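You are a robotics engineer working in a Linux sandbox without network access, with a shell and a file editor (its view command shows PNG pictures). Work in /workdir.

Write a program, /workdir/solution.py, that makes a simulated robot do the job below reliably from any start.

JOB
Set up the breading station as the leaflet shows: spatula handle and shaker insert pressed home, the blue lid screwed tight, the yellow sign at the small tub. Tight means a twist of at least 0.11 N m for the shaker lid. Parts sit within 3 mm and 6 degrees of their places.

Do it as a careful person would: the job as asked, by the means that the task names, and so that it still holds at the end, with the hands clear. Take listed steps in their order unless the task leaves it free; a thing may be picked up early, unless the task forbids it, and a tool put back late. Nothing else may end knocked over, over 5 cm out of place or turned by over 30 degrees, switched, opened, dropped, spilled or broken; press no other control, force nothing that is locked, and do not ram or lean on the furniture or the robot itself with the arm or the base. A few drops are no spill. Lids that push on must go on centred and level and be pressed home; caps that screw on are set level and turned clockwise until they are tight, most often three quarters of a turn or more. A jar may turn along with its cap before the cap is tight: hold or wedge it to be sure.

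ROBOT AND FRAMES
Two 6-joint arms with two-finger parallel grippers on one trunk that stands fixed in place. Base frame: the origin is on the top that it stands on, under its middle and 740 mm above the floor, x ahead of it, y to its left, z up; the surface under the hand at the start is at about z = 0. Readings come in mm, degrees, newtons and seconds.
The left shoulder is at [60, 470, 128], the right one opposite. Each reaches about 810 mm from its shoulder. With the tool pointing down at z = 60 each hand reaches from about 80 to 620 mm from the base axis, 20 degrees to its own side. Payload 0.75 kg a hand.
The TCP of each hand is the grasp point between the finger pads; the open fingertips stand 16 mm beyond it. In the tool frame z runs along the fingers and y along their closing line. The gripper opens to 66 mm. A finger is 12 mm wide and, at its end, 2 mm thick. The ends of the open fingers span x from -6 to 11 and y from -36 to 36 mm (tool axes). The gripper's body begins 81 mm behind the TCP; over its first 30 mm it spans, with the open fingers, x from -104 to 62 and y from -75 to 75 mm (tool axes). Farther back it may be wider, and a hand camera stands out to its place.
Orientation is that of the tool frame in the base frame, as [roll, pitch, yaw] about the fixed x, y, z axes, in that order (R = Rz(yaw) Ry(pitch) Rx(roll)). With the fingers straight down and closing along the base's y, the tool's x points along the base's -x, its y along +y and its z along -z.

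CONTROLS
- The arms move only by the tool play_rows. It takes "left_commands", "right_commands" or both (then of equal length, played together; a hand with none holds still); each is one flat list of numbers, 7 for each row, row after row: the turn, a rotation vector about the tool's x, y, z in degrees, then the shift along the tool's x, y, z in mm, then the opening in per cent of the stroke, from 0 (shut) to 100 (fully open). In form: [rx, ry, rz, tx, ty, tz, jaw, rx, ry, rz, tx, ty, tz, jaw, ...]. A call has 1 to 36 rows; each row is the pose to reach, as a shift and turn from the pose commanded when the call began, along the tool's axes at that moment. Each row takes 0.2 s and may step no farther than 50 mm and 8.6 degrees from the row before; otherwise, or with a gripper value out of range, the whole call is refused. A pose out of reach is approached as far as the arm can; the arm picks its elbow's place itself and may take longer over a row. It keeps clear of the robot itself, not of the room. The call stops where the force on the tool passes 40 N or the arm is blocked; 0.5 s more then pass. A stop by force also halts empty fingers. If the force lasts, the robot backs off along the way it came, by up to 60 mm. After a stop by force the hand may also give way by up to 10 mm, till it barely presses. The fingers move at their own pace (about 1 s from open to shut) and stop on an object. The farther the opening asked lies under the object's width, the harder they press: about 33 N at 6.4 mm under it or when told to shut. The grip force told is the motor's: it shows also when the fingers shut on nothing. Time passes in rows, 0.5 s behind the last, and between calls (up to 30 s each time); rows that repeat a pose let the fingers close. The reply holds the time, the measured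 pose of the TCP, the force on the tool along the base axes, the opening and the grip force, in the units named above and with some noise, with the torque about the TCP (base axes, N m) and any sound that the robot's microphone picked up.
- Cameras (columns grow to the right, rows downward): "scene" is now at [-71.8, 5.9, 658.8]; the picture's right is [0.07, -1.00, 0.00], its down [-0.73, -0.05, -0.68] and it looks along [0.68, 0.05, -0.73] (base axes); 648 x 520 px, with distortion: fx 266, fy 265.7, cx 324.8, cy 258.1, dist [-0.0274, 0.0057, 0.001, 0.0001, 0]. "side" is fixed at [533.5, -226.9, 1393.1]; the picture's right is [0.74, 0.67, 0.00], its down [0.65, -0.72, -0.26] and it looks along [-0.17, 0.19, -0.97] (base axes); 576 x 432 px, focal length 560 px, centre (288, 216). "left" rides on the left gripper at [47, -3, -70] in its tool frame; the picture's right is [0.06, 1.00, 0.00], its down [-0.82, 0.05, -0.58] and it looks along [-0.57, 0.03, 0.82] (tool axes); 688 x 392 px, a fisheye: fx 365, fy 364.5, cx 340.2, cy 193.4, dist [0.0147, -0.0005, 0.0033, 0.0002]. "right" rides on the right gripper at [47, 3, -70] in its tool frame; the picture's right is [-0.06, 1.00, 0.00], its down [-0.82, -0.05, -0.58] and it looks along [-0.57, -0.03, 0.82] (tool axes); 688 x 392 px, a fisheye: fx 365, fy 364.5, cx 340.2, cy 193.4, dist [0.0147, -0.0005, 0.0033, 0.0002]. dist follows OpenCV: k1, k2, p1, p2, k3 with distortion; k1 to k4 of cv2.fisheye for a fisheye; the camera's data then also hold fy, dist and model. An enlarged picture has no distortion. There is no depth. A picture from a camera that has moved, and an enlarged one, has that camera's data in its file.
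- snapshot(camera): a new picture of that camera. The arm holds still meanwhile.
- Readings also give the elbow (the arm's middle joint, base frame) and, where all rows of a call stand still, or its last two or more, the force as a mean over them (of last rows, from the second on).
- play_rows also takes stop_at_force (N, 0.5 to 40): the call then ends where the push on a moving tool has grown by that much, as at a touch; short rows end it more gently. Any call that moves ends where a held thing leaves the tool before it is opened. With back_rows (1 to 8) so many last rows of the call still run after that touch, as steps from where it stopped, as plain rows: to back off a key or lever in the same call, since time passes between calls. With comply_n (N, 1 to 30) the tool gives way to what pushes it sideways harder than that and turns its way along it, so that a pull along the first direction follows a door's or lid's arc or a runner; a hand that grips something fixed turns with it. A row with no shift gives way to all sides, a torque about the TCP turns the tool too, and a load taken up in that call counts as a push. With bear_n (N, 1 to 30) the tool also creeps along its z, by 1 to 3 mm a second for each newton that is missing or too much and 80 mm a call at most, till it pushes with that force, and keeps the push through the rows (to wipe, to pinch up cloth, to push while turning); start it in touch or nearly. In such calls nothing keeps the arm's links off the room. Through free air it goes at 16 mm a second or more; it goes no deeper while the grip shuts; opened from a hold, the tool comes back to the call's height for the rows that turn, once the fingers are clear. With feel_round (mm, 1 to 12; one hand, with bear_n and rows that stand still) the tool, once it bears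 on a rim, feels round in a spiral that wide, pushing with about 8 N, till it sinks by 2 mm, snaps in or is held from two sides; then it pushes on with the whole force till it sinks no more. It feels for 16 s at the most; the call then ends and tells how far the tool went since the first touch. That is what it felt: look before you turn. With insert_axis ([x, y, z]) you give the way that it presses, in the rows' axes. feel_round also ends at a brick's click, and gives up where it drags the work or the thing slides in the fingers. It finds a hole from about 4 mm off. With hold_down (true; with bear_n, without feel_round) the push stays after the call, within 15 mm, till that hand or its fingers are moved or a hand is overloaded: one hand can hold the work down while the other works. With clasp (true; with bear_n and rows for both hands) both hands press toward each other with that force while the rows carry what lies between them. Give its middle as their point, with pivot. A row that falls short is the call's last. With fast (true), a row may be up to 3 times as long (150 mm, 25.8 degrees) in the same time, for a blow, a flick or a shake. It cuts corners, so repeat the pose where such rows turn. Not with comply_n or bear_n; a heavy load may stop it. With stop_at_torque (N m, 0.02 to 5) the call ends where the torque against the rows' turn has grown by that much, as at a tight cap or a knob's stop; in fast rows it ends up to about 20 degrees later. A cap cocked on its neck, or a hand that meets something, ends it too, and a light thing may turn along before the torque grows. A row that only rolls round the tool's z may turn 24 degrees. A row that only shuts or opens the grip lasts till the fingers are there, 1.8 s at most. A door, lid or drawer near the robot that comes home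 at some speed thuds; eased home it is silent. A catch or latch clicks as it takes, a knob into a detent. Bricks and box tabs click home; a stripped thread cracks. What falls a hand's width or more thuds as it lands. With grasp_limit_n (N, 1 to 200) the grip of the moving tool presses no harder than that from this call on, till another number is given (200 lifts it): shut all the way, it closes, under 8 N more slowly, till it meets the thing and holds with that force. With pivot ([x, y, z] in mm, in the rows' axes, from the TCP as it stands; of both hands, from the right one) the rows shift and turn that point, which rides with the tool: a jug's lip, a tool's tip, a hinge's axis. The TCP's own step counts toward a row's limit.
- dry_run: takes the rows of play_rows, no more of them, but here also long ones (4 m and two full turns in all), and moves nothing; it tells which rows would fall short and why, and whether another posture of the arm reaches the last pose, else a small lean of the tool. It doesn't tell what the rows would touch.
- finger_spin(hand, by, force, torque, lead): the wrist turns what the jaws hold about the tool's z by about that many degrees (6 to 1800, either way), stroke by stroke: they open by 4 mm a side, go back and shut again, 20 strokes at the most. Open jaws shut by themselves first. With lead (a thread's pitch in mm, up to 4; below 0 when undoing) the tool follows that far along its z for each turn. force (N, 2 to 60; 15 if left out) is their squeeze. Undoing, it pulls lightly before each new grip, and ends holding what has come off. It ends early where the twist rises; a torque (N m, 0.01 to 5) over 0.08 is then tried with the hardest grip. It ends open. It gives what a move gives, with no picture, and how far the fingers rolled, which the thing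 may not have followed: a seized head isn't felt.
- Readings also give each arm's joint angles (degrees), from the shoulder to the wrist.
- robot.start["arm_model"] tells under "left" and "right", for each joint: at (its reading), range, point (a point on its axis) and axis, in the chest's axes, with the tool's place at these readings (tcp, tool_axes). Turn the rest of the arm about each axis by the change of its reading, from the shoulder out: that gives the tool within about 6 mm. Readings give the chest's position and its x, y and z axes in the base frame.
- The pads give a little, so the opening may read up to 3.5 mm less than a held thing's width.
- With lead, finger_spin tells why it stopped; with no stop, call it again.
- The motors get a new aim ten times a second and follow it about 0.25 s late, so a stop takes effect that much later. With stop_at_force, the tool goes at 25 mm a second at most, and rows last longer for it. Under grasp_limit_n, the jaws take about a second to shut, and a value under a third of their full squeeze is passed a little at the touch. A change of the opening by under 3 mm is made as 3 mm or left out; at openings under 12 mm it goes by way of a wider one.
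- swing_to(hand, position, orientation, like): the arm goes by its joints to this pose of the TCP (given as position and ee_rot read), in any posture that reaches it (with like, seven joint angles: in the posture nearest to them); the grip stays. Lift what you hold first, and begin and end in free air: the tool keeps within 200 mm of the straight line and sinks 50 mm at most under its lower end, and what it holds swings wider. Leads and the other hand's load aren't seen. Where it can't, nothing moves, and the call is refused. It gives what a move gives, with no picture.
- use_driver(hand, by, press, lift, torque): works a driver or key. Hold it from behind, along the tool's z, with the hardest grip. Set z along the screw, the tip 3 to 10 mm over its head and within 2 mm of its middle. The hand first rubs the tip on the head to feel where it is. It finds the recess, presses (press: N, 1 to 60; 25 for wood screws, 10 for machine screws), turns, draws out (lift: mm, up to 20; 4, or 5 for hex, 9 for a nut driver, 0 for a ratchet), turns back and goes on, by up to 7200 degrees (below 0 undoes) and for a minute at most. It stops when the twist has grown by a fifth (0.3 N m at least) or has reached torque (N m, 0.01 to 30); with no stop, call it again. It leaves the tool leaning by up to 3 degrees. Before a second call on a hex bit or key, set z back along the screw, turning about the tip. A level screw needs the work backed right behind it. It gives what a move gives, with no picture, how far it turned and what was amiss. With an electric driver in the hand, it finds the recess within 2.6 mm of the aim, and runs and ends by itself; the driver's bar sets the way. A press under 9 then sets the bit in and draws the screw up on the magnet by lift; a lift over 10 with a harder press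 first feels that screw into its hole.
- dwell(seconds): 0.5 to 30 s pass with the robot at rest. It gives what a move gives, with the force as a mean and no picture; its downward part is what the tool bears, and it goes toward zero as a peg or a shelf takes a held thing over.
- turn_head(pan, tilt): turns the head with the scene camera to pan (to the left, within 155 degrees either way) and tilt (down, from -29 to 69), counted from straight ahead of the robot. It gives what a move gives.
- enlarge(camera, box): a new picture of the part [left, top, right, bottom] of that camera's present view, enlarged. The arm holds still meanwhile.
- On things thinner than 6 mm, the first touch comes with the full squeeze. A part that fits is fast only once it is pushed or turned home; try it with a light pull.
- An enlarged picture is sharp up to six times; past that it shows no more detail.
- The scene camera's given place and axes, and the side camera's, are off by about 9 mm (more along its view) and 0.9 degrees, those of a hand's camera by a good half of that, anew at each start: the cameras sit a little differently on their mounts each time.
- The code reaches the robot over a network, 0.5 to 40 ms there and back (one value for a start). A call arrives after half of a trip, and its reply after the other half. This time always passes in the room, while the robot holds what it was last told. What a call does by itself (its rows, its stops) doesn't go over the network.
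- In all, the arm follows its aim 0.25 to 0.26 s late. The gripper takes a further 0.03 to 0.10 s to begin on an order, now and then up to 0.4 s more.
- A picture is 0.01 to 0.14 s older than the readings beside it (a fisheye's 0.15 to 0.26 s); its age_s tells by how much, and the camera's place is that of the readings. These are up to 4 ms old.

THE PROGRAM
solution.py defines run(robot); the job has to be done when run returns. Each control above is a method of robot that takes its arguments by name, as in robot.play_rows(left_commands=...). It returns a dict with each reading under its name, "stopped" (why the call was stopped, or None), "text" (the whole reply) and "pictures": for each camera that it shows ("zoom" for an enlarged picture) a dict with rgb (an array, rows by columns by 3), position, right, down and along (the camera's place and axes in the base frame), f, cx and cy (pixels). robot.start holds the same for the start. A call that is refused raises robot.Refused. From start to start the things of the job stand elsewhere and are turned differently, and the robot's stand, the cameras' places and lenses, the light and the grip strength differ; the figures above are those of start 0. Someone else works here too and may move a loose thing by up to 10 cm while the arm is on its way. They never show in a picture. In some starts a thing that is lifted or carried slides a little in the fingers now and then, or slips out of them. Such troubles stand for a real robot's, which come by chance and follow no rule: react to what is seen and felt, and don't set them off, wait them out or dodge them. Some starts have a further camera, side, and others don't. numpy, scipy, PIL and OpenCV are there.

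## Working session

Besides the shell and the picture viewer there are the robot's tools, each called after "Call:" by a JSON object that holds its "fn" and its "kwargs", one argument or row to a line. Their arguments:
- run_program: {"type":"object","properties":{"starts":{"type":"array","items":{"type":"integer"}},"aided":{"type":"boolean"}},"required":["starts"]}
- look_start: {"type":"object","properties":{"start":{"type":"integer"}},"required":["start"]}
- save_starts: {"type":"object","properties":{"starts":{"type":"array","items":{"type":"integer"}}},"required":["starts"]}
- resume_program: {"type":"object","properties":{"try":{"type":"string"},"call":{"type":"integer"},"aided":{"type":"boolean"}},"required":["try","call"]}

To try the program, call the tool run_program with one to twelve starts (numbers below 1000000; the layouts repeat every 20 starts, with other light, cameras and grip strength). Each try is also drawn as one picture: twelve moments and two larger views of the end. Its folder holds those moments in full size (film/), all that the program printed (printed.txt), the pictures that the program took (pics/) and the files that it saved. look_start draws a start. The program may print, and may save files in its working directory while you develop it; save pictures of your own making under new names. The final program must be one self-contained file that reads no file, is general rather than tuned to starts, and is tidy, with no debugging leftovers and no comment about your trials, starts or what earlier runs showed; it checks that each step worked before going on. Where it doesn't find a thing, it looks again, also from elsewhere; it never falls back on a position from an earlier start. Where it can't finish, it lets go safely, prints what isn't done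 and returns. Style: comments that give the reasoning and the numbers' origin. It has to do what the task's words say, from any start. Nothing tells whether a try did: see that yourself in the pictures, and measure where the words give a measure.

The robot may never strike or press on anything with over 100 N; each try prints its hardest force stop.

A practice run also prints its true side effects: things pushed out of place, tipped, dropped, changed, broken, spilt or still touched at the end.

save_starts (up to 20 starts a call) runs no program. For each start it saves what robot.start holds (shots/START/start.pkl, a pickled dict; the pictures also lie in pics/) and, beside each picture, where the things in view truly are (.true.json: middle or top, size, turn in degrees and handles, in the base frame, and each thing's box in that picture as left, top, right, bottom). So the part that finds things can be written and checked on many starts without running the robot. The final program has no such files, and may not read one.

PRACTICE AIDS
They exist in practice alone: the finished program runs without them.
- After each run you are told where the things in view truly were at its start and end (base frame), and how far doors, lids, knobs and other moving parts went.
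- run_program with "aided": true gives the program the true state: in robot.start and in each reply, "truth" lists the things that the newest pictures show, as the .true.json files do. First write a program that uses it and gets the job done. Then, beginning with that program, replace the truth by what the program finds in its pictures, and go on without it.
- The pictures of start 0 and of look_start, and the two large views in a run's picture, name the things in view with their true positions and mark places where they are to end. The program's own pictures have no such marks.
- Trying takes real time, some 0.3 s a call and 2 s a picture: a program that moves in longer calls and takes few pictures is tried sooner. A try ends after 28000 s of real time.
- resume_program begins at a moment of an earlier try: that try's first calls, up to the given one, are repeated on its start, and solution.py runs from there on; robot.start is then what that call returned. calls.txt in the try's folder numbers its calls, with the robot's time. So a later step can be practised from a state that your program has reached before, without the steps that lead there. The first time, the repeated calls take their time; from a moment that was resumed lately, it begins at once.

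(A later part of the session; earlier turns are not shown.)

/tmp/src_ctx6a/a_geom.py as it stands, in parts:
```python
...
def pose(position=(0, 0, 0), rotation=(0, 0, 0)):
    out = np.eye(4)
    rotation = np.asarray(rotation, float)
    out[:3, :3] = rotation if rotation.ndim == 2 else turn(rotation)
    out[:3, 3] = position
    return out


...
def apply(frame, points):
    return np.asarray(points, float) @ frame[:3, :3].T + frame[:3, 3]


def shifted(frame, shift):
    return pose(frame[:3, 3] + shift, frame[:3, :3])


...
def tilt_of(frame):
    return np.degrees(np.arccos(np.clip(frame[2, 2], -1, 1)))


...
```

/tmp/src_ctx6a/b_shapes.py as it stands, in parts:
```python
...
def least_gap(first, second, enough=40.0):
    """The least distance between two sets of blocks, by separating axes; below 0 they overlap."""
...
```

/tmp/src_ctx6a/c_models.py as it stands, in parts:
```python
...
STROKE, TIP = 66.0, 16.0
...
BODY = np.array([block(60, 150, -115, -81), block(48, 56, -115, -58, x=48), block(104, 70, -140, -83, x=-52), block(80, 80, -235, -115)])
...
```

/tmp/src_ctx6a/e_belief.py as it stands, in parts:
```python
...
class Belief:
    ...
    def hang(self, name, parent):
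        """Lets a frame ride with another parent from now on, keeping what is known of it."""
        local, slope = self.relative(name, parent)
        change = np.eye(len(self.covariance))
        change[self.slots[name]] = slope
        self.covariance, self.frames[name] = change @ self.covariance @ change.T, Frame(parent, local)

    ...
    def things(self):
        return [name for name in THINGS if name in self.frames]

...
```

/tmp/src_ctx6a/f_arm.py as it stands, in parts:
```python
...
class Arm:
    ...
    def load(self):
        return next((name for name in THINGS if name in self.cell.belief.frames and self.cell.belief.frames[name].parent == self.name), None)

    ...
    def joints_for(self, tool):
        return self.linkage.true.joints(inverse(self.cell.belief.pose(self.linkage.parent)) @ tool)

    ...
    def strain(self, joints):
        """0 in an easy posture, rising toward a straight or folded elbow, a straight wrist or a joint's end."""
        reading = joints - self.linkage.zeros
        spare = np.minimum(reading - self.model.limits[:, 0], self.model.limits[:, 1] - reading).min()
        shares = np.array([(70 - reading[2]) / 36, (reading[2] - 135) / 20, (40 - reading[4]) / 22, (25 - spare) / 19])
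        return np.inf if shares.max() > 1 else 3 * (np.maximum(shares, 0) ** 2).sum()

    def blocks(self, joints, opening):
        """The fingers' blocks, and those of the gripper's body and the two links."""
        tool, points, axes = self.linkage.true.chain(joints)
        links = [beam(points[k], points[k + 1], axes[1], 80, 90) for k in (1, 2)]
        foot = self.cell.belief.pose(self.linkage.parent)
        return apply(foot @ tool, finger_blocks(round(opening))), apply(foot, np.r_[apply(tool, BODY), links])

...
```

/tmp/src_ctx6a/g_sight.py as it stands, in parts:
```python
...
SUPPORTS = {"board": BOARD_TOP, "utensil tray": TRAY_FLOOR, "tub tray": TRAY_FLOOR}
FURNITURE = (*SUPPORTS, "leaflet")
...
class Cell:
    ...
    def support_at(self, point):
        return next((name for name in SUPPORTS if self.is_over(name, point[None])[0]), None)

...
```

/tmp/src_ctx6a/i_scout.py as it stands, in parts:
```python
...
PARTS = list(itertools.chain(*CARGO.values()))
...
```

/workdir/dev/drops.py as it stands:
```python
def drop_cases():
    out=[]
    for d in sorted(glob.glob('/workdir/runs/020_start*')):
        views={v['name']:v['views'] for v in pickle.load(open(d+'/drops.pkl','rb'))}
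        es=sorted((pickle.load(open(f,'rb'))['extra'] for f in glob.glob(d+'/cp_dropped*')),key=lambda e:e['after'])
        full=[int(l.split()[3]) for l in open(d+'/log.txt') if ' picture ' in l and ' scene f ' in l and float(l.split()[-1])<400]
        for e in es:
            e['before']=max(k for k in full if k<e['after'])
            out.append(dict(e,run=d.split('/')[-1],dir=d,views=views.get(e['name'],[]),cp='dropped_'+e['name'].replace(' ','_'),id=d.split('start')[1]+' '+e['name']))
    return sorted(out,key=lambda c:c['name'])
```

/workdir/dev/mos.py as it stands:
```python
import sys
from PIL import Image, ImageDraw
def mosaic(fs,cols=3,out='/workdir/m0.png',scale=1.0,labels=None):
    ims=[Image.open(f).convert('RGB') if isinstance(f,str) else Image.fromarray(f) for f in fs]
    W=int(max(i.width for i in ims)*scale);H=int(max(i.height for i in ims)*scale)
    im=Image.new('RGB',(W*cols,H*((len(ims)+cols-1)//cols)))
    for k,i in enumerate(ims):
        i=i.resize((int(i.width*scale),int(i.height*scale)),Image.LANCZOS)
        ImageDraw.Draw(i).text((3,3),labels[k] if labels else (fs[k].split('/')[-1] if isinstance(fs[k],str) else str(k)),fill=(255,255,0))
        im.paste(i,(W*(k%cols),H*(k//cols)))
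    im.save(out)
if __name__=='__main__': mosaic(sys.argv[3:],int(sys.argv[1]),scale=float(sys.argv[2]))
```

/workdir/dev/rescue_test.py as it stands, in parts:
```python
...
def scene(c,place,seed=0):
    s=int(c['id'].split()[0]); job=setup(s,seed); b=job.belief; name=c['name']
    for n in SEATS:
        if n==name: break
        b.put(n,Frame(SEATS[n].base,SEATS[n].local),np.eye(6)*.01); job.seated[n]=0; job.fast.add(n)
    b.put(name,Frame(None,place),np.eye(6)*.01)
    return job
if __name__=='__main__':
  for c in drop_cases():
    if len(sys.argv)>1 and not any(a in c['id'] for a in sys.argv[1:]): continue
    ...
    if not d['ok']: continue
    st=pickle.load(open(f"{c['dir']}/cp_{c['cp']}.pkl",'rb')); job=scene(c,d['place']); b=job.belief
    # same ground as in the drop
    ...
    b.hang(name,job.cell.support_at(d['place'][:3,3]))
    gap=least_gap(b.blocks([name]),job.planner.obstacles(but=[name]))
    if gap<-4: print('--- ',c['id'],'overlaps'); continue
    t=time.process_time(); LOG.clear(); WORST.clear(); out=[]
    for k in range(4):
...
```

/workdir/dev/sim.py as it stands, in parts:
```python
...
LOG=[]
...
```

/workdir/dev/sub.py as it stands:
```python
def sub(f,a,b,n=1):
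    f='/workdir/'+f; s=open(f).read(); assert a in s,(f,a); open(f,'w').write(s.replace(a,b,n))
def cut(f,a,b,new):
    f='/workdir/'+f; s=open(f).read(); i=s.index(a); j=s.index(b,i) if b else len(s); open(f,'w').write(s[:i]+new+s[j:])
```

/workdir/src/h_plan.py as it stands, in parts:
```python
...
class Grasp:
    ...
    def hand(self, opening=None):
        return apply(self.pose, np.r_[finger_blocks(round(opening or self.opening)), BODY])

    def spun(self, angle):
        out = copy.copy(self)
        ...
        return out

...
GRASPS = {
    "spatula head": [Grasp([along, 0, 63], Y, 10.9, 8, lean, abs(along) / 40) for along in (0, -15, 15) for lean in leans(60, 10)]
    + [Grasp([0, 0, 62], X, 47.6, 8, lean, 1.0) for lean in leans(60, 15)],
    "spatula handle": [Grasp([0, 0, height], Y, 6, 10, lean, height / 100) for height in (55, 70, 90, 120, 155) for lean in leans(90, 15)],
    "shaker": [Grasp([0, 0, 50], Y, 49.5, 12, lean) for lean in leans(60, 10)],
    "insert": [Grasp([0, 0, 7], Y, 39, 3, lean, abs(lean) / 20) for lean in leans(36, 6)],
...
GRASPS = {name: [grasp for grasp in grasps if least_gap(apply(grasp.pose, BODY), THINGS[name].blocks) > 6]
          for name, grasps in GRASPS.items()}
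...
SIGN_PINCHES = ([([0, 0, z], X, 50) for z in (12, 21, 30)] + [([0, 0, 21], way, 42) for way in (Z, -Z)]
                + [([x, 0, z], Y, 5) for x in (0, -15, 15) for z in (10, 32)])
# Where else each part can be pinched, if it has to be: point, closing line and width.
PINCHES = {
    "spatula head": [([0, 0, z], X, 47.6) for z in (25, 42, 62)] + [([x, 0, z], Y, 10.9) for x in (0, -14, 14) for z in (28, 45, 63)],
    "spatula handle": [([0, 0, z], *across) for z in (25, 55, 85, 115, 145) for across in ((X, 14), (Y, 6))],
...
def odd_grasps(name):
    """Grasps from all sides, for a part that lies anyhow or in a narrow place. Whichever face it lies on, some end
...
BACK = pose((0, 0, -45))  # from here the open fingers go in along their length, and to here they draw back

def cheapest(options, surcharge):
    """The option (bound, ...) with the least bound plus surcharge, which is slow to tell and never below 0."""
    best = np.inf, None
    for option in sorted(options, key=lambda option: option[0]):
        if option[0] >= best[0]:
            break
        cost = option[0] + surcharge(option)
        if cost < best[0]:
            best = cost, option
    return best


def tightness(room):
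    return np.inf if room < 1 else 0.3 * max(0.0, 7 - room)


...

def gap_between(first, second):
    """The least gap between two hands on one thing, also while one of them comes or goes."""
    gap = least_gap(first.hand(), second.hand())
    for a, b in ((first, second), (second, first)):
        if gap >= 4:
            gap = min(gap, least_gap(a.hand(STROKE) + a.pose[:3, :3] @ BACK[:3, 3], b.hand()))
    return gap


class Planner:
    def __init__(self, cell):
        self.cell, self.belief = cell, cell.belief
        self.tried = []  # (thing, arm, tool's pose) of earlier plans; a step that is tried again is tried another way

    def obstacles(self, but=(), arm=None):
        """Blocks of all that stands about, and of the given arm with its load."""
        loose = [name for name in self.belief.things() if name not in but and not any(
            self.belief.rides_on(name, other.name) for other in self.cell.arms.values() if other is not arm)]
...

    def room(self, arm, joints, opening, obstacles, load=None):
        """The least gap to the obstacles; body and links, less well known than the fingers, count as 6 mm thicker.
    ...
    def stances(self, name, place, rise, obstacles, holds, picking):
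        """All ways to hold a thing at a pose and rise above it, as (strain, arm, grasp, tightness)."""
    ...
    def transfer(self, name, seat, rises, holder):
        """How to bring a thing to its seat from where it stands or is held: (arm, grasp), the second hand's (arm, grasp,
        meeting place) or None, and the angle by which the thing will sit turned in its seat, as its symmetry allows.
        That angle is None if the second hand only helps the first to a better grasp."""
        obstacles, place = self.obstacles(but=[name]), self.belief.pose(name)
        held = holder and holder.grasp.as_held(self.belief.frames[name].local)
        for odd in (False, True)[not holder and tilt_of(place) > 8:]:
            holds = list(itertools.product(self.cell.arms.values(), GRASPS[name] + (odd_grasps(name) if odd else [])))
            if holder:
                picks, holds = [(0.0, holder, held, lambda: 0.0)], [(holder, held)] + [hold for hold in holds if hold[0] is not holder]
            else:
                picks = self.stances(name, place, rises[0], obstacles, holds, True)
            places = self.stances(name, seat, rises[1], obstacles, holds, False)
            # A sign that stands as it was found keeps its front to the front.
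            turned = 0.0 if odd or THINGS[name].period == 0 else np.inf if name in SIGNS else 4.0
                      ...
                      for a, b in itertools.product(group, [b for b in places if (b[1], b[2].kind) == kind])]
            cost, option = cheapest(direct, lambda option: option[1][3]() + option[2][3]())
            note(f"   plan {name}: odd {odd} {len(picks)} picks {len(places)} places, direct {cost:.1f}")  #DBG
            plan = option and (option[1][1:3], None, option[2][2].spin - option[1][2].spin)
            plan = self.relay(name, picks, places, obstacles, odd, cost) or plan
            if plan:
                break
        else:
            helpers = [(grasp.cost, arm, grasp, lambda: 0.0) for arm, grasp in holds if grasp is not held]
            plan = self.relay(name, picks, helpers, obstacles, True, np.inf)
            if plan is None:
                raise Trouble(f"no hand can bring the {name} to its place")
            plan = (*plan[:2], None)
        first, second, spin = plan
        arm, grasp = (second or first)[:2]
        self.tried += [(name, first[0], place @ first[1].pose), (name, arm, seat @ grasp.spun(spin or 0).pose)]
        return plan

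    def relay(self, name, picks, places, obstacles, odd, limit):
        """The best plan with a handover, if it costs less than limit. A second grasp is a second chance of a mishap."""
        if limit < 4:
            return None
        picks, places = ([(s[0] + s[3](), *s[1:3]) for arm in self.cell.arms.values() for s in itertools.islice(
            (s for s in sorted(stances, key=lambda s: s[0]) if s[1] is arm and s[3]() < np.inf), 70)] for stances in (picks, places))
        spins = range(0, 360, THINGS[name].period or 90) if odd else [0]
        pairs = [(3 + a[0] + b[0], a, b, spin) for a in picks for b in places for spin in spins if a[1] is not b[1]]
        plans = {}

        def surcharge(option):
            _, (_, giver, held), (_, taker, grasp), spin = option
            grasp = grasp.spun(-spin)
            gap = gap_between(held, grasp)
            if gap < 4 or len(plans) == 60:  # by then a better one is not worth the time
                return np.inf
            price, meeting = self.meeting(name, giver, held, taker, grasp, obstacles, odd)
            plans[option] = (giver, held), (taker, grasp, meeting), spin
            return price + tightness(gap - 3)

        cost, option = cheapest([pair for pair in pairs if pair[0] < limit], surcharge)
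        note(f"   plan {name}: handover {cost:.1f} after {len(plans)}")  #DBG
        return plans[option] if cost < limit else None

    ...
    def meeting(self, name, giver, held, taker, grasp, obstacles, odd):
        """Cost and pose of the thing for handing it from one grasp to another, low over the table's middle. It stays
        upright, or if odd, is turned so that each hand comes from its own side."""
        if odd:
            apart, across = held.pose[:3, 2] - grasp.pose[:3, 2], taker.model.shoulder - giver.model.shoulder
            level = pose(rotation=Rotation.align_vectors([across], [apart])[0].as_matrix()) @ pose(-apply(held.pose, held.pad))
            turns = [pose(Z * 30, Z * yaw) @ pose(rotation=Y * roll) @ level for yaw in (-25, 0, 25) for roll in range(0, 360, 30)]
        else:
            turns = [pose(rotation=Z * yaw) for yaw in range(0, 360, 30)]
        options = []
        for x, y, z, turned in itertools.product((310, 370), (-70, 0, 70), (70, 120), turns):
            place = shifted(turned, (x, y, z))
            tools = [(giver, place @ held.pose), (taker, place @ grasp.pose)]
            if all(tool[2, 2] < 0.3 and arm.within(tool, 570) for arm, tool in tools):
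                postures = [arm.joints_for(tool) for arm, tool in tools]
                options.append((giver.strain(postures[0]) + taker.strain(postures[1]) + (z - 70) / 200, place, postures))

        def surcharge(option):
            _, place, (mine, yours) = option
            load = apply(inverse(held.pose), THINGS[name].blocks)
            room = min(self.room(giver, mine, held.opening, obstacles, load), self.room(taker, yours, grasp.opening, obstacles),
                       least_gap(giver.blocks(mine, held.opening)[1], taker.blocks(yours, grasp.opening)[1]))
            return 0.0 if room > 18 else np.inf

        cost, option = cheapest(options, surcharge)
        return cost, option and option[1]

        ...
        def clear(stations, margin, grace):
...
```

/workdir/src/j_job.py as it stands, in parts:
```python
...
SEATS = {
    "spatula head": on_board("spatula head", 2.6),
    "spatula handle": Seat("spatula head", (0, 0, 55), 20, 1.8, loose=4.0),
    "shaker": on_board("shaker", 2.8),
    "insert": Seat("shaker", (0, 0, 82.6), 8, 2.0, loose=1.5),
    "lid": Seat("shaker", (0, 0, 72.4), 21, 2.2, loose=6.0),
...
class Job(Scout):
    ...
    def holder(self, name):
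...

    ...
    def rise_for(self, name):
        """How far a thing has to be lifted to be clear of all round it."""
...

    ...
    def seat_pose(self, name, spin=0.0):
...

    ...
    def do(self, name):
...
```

```bash
cd /workdir && python3 - <<'EOF'
exec(open('/workdir/dev/sub.py').read())
sub('src/h_plan.py','for odd in (False, True)[not holder and tilt_of(place) > 8:]:','for odd in (False, True) if holder or tilt_of(place) < 8 else (True,):')
sub('dev/rescue_test.py','''    gap=least_gap(b.blocks([name]),job.planner.obstacles(but=[name]))
    if gap<-4: print('--- ',c['id'],'overlaps'); continue
''','''    for n in PARTS:
        if n!=name and n!=SEATS[name].base and least_gap(b.blocks([name]),b.blocks([n]))<-3: b.frames[n].local=shifted(b.frames[n].local,-Z*900)
''')
EOF
cat > dev/rt.sh <<'EOF'
cd /workdir; timeout 560 python3 dev/rescue_test.py insert large lid orange shaker > /tmp/r1.txt 2>&1 & timeout 560 python3 dev/rescue_test.py sifter small spatula yellow > /tmp/r2.txt 2>&1; wait; cat /tmp/r1.txt /tmp/r2.txt
EOF
bash dev/rt.sh | cut -c1-200
```

```text
OK   0 insert t1 3s S 310/94 3.9 
OK   1 insert t1 3s S 275/96 4.1 | H inf@0 
OK   13 insert t15 5s O 607/586 1.6 
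OK   17 insert t1 7s S 378/431 2.1 
OK   9 insert t13 8s O 851/736 2.0 
OK   0 large tub t32 3s O 376/478 0.0 
OK   1 large tub t0 1s S 111/168 0.0 
OK   12 large tub t23 10s O 301/483 0.0 
OK   13 large tub t25 1s O 210/484 0.0 
OK   17 large tub t16 2s O 268/559 0.0 
OK   18 large tub t18 1s O 480/466 0.0 
OK   3 large tub t5 9s S 142/181 0.0 
OK   0 lid t1 2s S 287/87 1.3 
OK   1 lid t0 2s S 136/88 1.7 
OK   12 lid t2 2s S 277/102 2.8 
OK   13 lid t1 2s S 280/114 0.9 
OK   17 lid t1 2s S 277/439 0.2 
OK   18 lid t1 3s S 295/92 1.8 
OK   3 lid t158 35s O 646/869 inf | H 4.6@26 
OK   9 lid t1 1s S 263/177 0.7 
OK   0 orange sign t90 58s O 458/688 inf | H 4.1@60 
OK   1 orange sign t13 4s O 507/698 0.5 
OK   12 orange sign t1 1s S 127/172 0.5 
OK   13 orange sign t79 8s O 208/701 inf | H 5.2@1 
FAIL 17 orange sign t91 153s O 60/548 inf | H inf@0 | H 5.8@60 | S 1/130 inf | H inf@0 | O 1/514 inf 
OK   18 orange sign t90 28s O 108/689 inf | H 6.3@28 
OK   9 orange sign t90 9s O 60/638 inf | H 5.7@1 
OK   0 shaker t1 1s S 48/37 0.3 
OK   1 shaker t103 3s O 136/201 3.0 
OK   12 shaker t108 3s O 127/202 3.5 
OK   13 shaker t1 1s S 50/34 0.2 
OK   17 shaker t104 4s O 72/378 inf | H 3.7@1 
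OK   18 shaker t90 6s O 70/198 inf | H 4.2@12 
OK   3 shaker t1 1s S 52/46 0.3 
OK   9 shaker t1 1s S 48/33 0.1 
OK   0 sifter t0 1s S 32/36 0.6 
OK   12 sifter t0 1s S 24/36 1.4 
OK   13 sifter t0 1s S 34/36 0.1 
OK   17 sifter t0 7s S 32/43 inf | H inf@0 | O 150/210 2.6 
OK   3 sifter t6 1s S 34/45 1.2 
OK   9 sifter t6 1s S 32/35 0.0 
OK   0 small tub t12 10s O 389/449 0.0 
OK   1 small tub t6 1s S 132/174 0.0 
OK   12 small tub t1 1s S 168/168 0.0 
OK   13 small tub t44 1s O 307/469 0.0 
OK   17 small tub t7 1s S 136/138 0.0 
OK   18 small tub t0 3s S 145/166 0.0 
OK   3 small tub t31 2s O 221/456 0.2 
OK   9 small tub t0 1s S 118/176 0.5 
OK   0 spatula handle t84 10s O 152/442 inf | H 4.7@5 
OK   1 spatula handle t91 13s O 60/445 inf | H 6.6@10 
OK   12 spatula handle t4 5s S 86/53 inf | H 4.4@10 
OK   13 spatula handle t97 8s O 38/473 inf | H 4.4@3 
OK   18 spatula handle t96 7s O 52/380 inf | H 4.9@2 
OK   3 spatula handle t91 4s O 172/458 9.3 | H 6.0@1 
OK   9 spatula handle t91 2s O 180/568 3.5 
OK   0 spatula head t63 8s O 501/479 5.0 | H 3.6@1 
OK   1 spatula head t90 5s O 68/480 inf | H 5.1@1 
OK   12 spatula head t68 35s O 105/532 inf | H 6.0@24 
OK   17 spatula head t90 8s O 28/593 inf | H 6.4@1 
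FAIL 18 spatula head t87 23s O 256/513 inf | H inf@0 | H inf@0 | O 256/513 inf | H inf@0 | H inf@0 [no hand can bring the spatula head to its place] [no hand can bring the spatula head to its place] 
OK   3 spatula head t5 9s S 93/80 inf | H 3.8@6 
FAIL 9 spatula head t90 14s O 0/516 inf | H inf@0 | H inf@0 | O 0/516 inf | H inf@0 | H inf@0 [no hand can bring the spatula head to its place] [no hand can bring the spatula head to its place] 
OK   0 yellow sign t2 1s S 130/154 0.0 
OK   1 yellow sign t5 1s S 132/156 0.0 
OK   12 yellow sign t25 4s O 471/580 0.0 
OK   13 yellow sign t17 3s O 477/666 0.0 
FAIL 17 yellow sign t91 171s O 334/430 inf | H inf@0 | H 4.0@60 | S 1/106 inf | H inf@0 | O 1/430 inf 
OK   18 yellow sign t0 1s S 130/146 0.0 
OK   9 yellow sign t0 1s S 144/171 0.0 
```

```bash
cd /workdir && cat > /tmp/t1.py <<'EOF'
sys_args=None
exec(open('/workdir/dev/rescue_test.py').read().split("if __name__=='__main__':\n  for c")[0])
def case(i):
    c=[c for c in drop_cases() if c['id']==i][0]; d=pickle.load(open(f"/workdir/dev/found/{i.replace(' ','_')}.pkl",'rb')); name=c['name']
    st=pickle.load(open(f"{c['dir']}/cp_{c['cp']}.pkl",'rb')); job=scene(c,d['place']); b=job.belief
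    for n in SUPPORTS: b.frames[n].local=st['frames'][n][1]
    b.hang(name,job.cell.support_at(d['place'][:3,3]))
    for n in PARTS:
        if n!=name and n!=SEATS[name].base and least_gap(b.blocks([name]),b.blocks([n]))<-3: b.frames[n].local=shifted(b.frames[n].local,-Z*900)
    return job,name
if __name__=='__main__':
  for i in ('18 spatula head','9 spatula head'):
    job,name=case(i); b=job.belief; P=b.pose(name); print(i,P.round(2)[:3].tolist())
    print({n:round(least_gap(b.blocks([name]),b.blocks([n])),1) for n in b.things() if n!=name and least_gap(b.blocks([name]),b.blocks([n]))<40}, job.rise_for(name))
    ob=job.planner.obstacles(but=[name]); r=[]
    for g0 in odd_grasps(name):
        for a in (0,180):
            g=g0.spun(a); T=P@g.pose
            if T[2,2]<-0.5: r.append((round(least_gap(apply(P,g.hand()),ob),1),g.width,g.opening,apply(g.pose,g.pad).round().tolist(),round(TIP-g.pad[2],1),T[:3,2].round(1).tolist(),[round(x.strain(x.joints_for(T)),1) for x in job.arms.values()]))
    for x in sorted(r,reverse=True)[:6]: print('  ',x)
  job,name=case('17 orange sign'); LOG.clear()
  for k in range(2):
    t=time.process_time()
    try: job.do(name)
    except Trouble as e: print(e)
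    print(time.process_time()-t, [l for l in LOG if 'plan' in l]); LOG.clear()
    a=job.holder(name); print(a.name,a.grasp.width,apply(a.grasp.pose,a.grasp.pad).round(),a.grasp.pose[:3,2].round(1))
  print(job.seat_pose(name).round(1))
  holds=list(itertools.product(job.arms.values(),GRASPS[name]+odd_grasps(name)))
  st=job.planner.stances(name,job.seat_pose(name),34,job.planner.obstacles(but=[name]),holds,False)
  st=sorted([(round(s[0]+s[3](),1),s[1].name,s[2].width,apply(s[2].pose,s[2].pad).round().tolist(),s[2].pose[:3,2].round(1).tolist()) for s in st])
  print([s for s in st if s[1]=='left'][:8]); print([s for s in st if s[1]=='right'][:8])
EOF
python3 /tmp/t1.py; cd /workdir; python3 dev/mos.py 1 1 /tmp/w/h_18_spatula_head.png /tmp/w/h_9_spatula_head.png
```

```text
18 spatula head [[-0.46, -0.85, 0.24, 376.71], [-0.07, -0.24, -0.97, -227.65], [0.89, -0.46, 0.05, 26.42]]
{'utensil tray': np.float64(-1.1), 'sifter': np.float64(18.4)} 35
   (np.float64(-3.9), 10.9, 32.9, [14.0, 0.0, 45.0], np.float64(10.0), [0.4, 0.3, -0.9], [inf, np.float64(2.8)])
   (np.float64(-4.0), 10.9, 32.9, [14.0, -0.0, 45.0], np.float64(10.0), [0.4, 0.3, -0.9], [inf, np.float64(2.8)])
   (np.float64(-5.1), 10.9, 32.9, [14.0, 0.0, 28.0], np.float64(10.0), [0.4, 0.3, -0.9], [inf, np.float64(3.0)])
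   (np.float64(-5.2), 10.9, 32.9, [-14.0, 0.0, 63.0], np.float64(5.4), [0.3, 0.5, -0.8], [inf, np.float64(1.2)])
   (np.float64(-5.2), 10.9, 19.9, [-14.0, 0.0, 63.0], np.float64(5.4), [0.3, 0.5, -0.8], [inf, np.float64(1.2)])
   (np.float64(-5.3), 10.9, 32.9, [14.0, 0.0, 45.0], np.float64(10.0), [0.5, 0.1, -0.9], [inf, np.float64(0.9)])
9 spatula head [[0.82, -0.58, -0.0, 527.71], [0.0, 0.01, -1.0, -145.87], [0.58, 0.82, 0.01, 18.09]]
{'board': np.float64(17.8), 'leaflet': np.float64(-7.2), 'utensil tray': np.float64(0.9), 'sifter': np.float64(24.9)} 50
   (np.float64(-6.6), 47.6, 56.6, [0.0, 0.0, 25.0], np.float64(0.4), [0.5, 0.5, -0.7], [inf, inf])
   (np.float64(-6.7), 47.6, 56.6, [0.0, 0.0, 42.0], np.float64(1.7), [0.6, 0.3, -0.8], [inf, inf])
   (np.float64(-6.7), 47.6, 56.6, [0.0, 0.0, 42.0], np.float64(1.7), [0.6, -0.3, -0.8], [inf, np.float64(0.0)])
   (np.float64(-6.8), 47.6, 56.6, [0.0, 0.0, 25.0], np.float64(1.7), [0.6, 0.3, -0.8], [inf, np.float64(2.8)])
   (np.float64(-6.8), 47.6, 56.6, [0.0, 0.0, 25.0], np.float64(1.7), [0.6, -0.3, -0.8], [inf, np.float64(0.0)])
   (np.float64(-6.9), 47.6, 56.6, [0.0, 0.0, 42.0], np.float64(3.0), [0.6, -0.0, -0.8], [inf, np.float64(0.4)])
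37.167698591000004 ['   plan orange sign: odd True 60 picks 548 places, direct inf', '   plan orange sign: handover inf after 0', '   plan orange sign: handover 5.8 after 60']
right 5 [ 0.  0. 36.] [ 0.  0. -1.]
43.058494612000004 ['   plan orange sign: odd False 1 picks 130 places, direct inf', '   plan orange sign: handover inf after 0', '   plan orange sign: odd True 1 picks 514 places, direct inf', '   plan orange sign: handover inf after 0', '   plan orange sign: handover 4.2 after 26']
left 50 [ 0.  0. 21.] [ 0.  -0.5  0.9]
[[ -1.    0.    0.  257.5]
 [ -0.   -1.   -0.  171.3]
 [  0.   -0.    1.   12. ]
 [  0.    0.    0.    1. ]]
[(np.float64(0.3), 'left', 50, [0.0, 0.0, 30.0], [-0.0, 0.2, -1.0]), (np.float64(0.3), 'left', 50, [0.0, 0.0, 30.0], [0.0, 0.2, -1.0]), (np.float64(0.3), 'left', 50, [0.0, 0.0, 30.0], [-0.0, 0.3, -0.9]), (np.float64(0.3), 'left', 50, [0.0, 0.0, 30.0], [0.0, 0.3, -0.9]), (np.float64(0.4), 'left', 50, [0.0, 0.0, 30.0], [0.0, 0.0, -1.0]), (np.float64(0.6), 'left', 50, [0.0, 0.0, 30.0], [-0.0, 0.3, -1.0]), (np.float64(0.6), 'left', 50, [0.0, 0.0, 30.0], [0.0, 0.3, -1.0]), (np.float64(0.6), 'left', 50, [0.0, 0.0, 30.0], [-0.0, 0.5, -0.9])]
[(np.float64(inf), 'right', 50, [0.0, 0.0, 12.0], [0.0, -0.7, -0.7]), (np.float64(inf), 'right', 50, [0.0, 0.0, 12.0], [0.0, -0.7, -0.7]), (np.float64(inf), 'right', 50, [0.0, 0.0, 12.0], [-0.0, -0.7, -0.7]), (np.float64(inf), 'right', 50, [0.0, 0.0, 12.0], [-0.0, -0.7, -0.7]), (np.float64(inf), 'right', 50, [0.0, 0.0, 12.0], [0.0, -0.5, -0.9]), (np.float64(inf), 'right', 50, [0.0, 0.0, 12.0], [0.0, -0.5, -0.9]), (np.float64(inf), 'right', 50, [-0.0, 0.0, 12.0], [-0.0, -0.5, -0.9]), (np.float64(inf), 'right', 50, [-0.0, 0.0, 12.0], [-0.0, -0.5, -0.9])]
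```

View /workdir/m0.png

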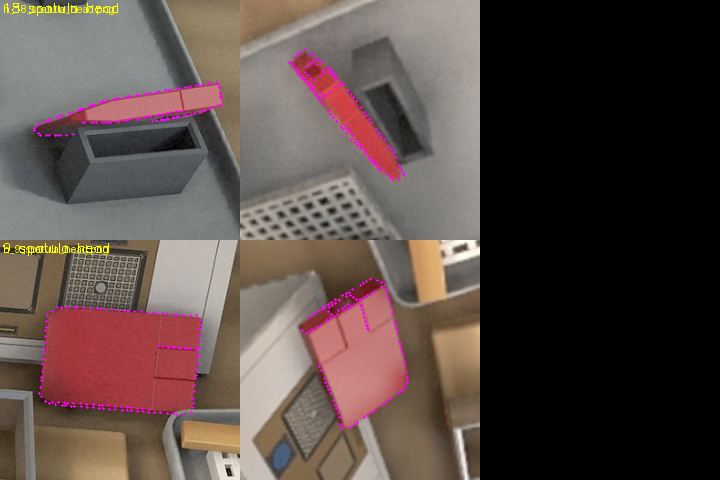

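```bash
cd /workdir && cat > /tmp/ed.py <<'EOF'
exec(open('/workdir/dev/sub.py').read())
f='src/h_plan.py'
sub(f,"[([x, 0, z], Y, 10.9) for x in (0, -14, 14) for z in (28, 45, 63)]","[([x, 0, z], Y, 10.9) for x in (0, -18, 18) for z in (25, 48, 69)]")
sub(f,"[([x, 0, z], Y, 5) for x in (0, -15, 15) for z in (10, 32)]","[([x, 0, z], Y, 5) for x in (0, -18, 18) for z in (8, 34)]")
cut(f,'def gap_between(','class Planner:','''def gap_between(first, second):
    """The least gap between two hands on one thing, also while one of them comes or goes; their bodies need 15 mm more."""
    gap = least_gap(apply(first.pose, BODY), apply(second.pose, BODY)) - 15
    for a, b in ((first, second), (second, first)):
        for hand in (a.hand(), a.hand(STROKE) + a.pose[:3, :3] @ BACK[:3, 3]):
            gap = min(gap, least_gap(hand, b.hand())) if gap >= 4 else gap
    return gap


''')
cut(f,'def cheapest(','def tightness(','''def cheapest(options, surcharge, slack=0.0):
    """The option (bound, ...) with the least bound plus surcharge, which is slow to tell and never below 0."""
    best = np.inf, None
    for option in sorted(options, key=lambda option: option[0]):
        if option[0] >= best[0] - slack:
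            break
        cost = option[0] + surcharge(option)
        if cost < best[0]:
            best = cost, option
    return best


def best_few(stances, count):
    """The easiest stances that have room, as (cost, arm, grasp)."""
    roomy = (stance for stance in sorted(stances, key=lambda stance: stance[0]) if stance[3]() < np.inf)
    return [(cost + tight(), arm, grasp) for cost, arm, grasp, tight in itertools.islice(roomy, count)]


''')
sub(f,'''            helpers = [(grasp.cost, arm, grasp, lambda: 0.0) for arm, grasp in holds if grasp is not held]
''','''            goals = best_few(places, 12)

            def useful(arm, grasp):
                return 0.0 if any(hand is not arm and gap_between(grasp, last) > 8 for _, hand, last in goals) else np.inf

            helpers = [(grasp.cost, arm, grasp, functools.cache(functools.partial(useful, arm, grasp))) for arm, grasp in holds]
''')
sub(f,'''        picks, places = ([(s[0] + s[3](), *s[1:3]) for arm in self.cell.arms.values() for s in itertools.islice(
            (s for s in sorted(stances, key=lambda s: s[0]) if s[1] is arm and s[3]() < np.inf), 70)] for stances in (picks, places))
''','''        picks, places = (sum((best_few([s for s in stances if s[1] is arm], 70) for arm in self.cell.arms.values()), [])
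                         for stances in (picks, places))
''')
sub(f,"cheapest([pair for pair in pairs if pair[0] < limit], surcharge)","cheapest([pair for pair in pairs if pair[0] < limit], surcharge, 0.8 * odd)")
sub(f,"len(plans) == 60:  # by then a better one is not worth the time","len(plans) == 50:")
sub(f,"turns = [pose(Z * 30, Z * yaw) @","turns = [pose(Z * 40, Z * yaw) @")
sub(f,'''            room = min(self.room(giver, mine, held.opening, obstacles, load), self.room(taker, yours, grasp.opening, obstacles),
                       least_gap(giver.blocks(mine, held.opening)[1], taker.blocks(yours, grasp.opening)[1]))
            return 0.0 if room > 18 else np.inf
''','''            roomy = (self.room(giver, mine, held.opening, obstacles, load) > 18 and self.room(taker, yours, grasp.opening, obstacles) > 18
                     and least_gap(giver.blocks(mine, held.opening)[1], taker.blocks(yours, grasp.opening)[1]) > 18)
            return 0.0 if roomy else np.inf
''')
sub('dev/rescue_test.py',"for n in SUPPORTS: b.frames[n].local","for n in FURNITURE: b.frames[n].local")
sub('/../tmp/t1.py',"for n in SUPPORTS: b.frames[n].local","for n in FURNITURE: b.frames[n].local")
EOF
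python3 /tmp/ed.py; (python3 dev/rescue_test.py "17 orange" "0 orange" "18 orange" "3 lid" > /tmp/r1.txt 2>&1 &);  python3 dev/rescue_test.py "17 yellow" "18 spatula head" "9 spatula head" "12 spatula head"; sleep 20; cat /tmp/r1.txt
```

```text
OK   12 spatula head t68 7s O 105/490 inf | H 6.0@1 
FAIL 18 spatula head t87 21s O 202/471 inf | H inf@0 | H inf@0 | O 202/471 inf | H inf@0 | H inf@0 [no hand can bring the spatula head to its place] [no hand can bring the spatula head to its place] 
FAIL 9 spatula head t90 21s O 0/512 inf | H inf@0 | H inf@0 | O 0/512 inf | H inf@0 | H inf@0 [no hand can bring the spatula head to its place] [no hand can bring the spatula head to its place] 
OK   17 yellow sign t91 5s O 336/416 2.9 
OK   13 lid t1 2s S 280/114 0.9 
OK   3 lid t158 13s O 646/869 inf | H 5.2@2 
OK   0 orange sign t90 14s O 460/662 inf | H 4.3@1 
OK   17 orange sign t91 20s O 60/536 inf | H inf@0 | H 6.8@1 | S 1/130 inf | H inf@2 | O 1/502 inf 
OK   18 orange sign t90 11s O 108/663 inf | H 6.2@1 
```

```bash
cd /workdir && sed -i "/job,name=case('17 orange sign')/,\$d" /tmp/t1.py && python3 /tmp/t1.py | sed 's/np.float64//g'
```

```text
18 spatula head [[-0.46, -0.85, 0.24, 376.71], [-0.07, -0.24, -0.97, -227.65], [0.89, -0.46, 0.05, 26.42]]
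{'utensil tray': (-1.1), 'sifter': (18.4)} 35
   ((1.1), 10.9, 19.9, [-18.0, 0.0, 69.0], (0.8), [0.3, 0.5, -0.8], [inf, (1.2)])
   ((-0.9), 10.9, 32.9, [-18.0, 0.0, 69.0], (2.0), [0.4, 0.3, -0.9], [inf, inf])
   ((-0.9), 10.9, 19.9, [-18.0, 0.0, 69.0], (2.0), [0.4, 0.3, -0.9], [inf, inf])
   ((-1.6), 10.9, 32.9, [-18.0, 0.0, 69.0], (0.8), [0.3, 0.5, -0.8], [inf, (1.2)])
   ((-1.7), 10.9, 32.9, [0.0, 0.0, 69.0], (10.0), [0.4, 0.3, -0.9], [inf, (3.0)])
   ((-1.7), 10.9, 19.9, [0.0, 0.0, 69.0], (10.0), [0.4, 0.3, -0.9], [inf, (3.0)])
9 spatula head [[0.82, -0.58, -0.0, 527.71], [0.0, 0.01, -1.0, -145.87], [0.58, 0.82, 0.01, 18.09]]
{'board': (17.8), 'leaflet': (-2.1), 'utensil tray': (0.9), 'sifter': (24.9)} 35
   ((-1.7), 47.6, 56.6, [0.0, 0.0, 25.0], (1.7), [0.6, 0.3, -0.8], [inf, (2.8)])
   ((-1.8), 47.6, 56.6, [0.0, 0.0, 42.0], (3.0), [0.6, -0.0, -0.8], [inf, (0.0)])
   ((-1.9), 47.6, 56.6, [0.0, 0.0, 42.0], (3.0), [0.6, -0.0, -0.8], [inf, (0.4)])
   ((-1.9), 47.6, 56.6, [0.0, 0.0, 42.0], (1.7), [0.6, 0.3, -0.8], [inf, inf])
   ((-1.9), 47.6, 56.6, [0.0, 0.0, 25.0], (3.0), [0.6, -0.0, -0.8], [inf, (0.4)])
   ((-1.9), 47.6, 56.6, [0.0, 0.0, 25.0], (3.0), [0.6, -0.0, -0.8], [inf, (0.0)])
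```

```bash
cd /workdir && ls runs | tail -20; grep -n -B1 -A1 "TROUBLE" runs/019_start209/log.txt | cut -c1-330 | head -40
```

```text
015_start33
015_start37
015_start39
016_start23
017_start20
018_start0
019_start1003
019_start112
019_start209
019_start40
019_start517
019_start53
020_start0
020_start1
020_start12
020_start13
020_start17
020_start18
020_start3
020_start9
534- 260.1  53.1          #173 play_rows r 10  F[0.1, -0.3, -1.0] T[0.09, -0.07, -0.05] w0.0 stopped in row 7 (right hand): the held thing left the tool; the commanded pose is now the measured one stopped in row 7 (right hand): the held thing left the tool; the commanded pose is now the measured one
535: 260.1  53.1 TROUBLE the shaker slipped out of the fingers
536- 260.1  53.1 === CHECKPOINT trouble shaker 0 call 173
--
592- 294.2  74.0    plan shaker: handover inf after 0
593: 294.2  74.0 TROUBLE no hand can bring the shaker to its place
594- 294.2  74.1 === CHECKPOINT trouble shaker 1 call 189
--
651- 318.4  83.3    plan shaker: handover inf after 0
652: 318.4  83.3 TROUBLE no hand can bring the shaker to its place
653- 318.4  83.3 === CHECKPOINT trouble shaker 2 call 204
--
897- 446.3 110.5          #283 play_rows l 24  F[1.8, -0.8, 0.7] T[-0.11, 0.13, 0.02] w0.0 stopped in row 8 (left hand): the held thing left the tool; the commanded pose is now the measured one stopped in row 8 (left hand): the held thing left the tool; the commanded pose is now the measured one
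898: 446.3 110.5 TROUBLE the large tub slipped out of the fingers
899- 446.3 110.5 === CHECKPOINT trouble large tub 0 call 283
--
1014- 497.2 127.6          #319 play_rows l 4  F[1.3, -0.7, 0.8] T[0.02, 0.14, -0.06] w0.0 stopped in row 4 (left hand): the held thing left the tool; the commanded pose is now the measured one stopped in row 4 (left hand): the held thing left the tool; the commanded pose is now the measured one
1015: 497.2 127.6 TROUBLE the large tub slipped out of the fingers
1016- 497.2 127.6 === CHECKPOINT trouble large tub 1 call 319
--
1172- 572.9 147.1       STATE large tub vs board sd [0.25 0.54 0.58 0.19 0.22 0.19]; slid [ 1.8  6.5 -6.8 -9.4  1.  -1.4]; truth-est [-0.6  0.6  0.9] yaw -0 tilt 11/11 age 0
1173: 572.9 147.1 TROUBLE the large tub has slid too far in the fingers
1174- 572.9 147.1 === CHECKPOINT trouble large tub 2 call 373
```

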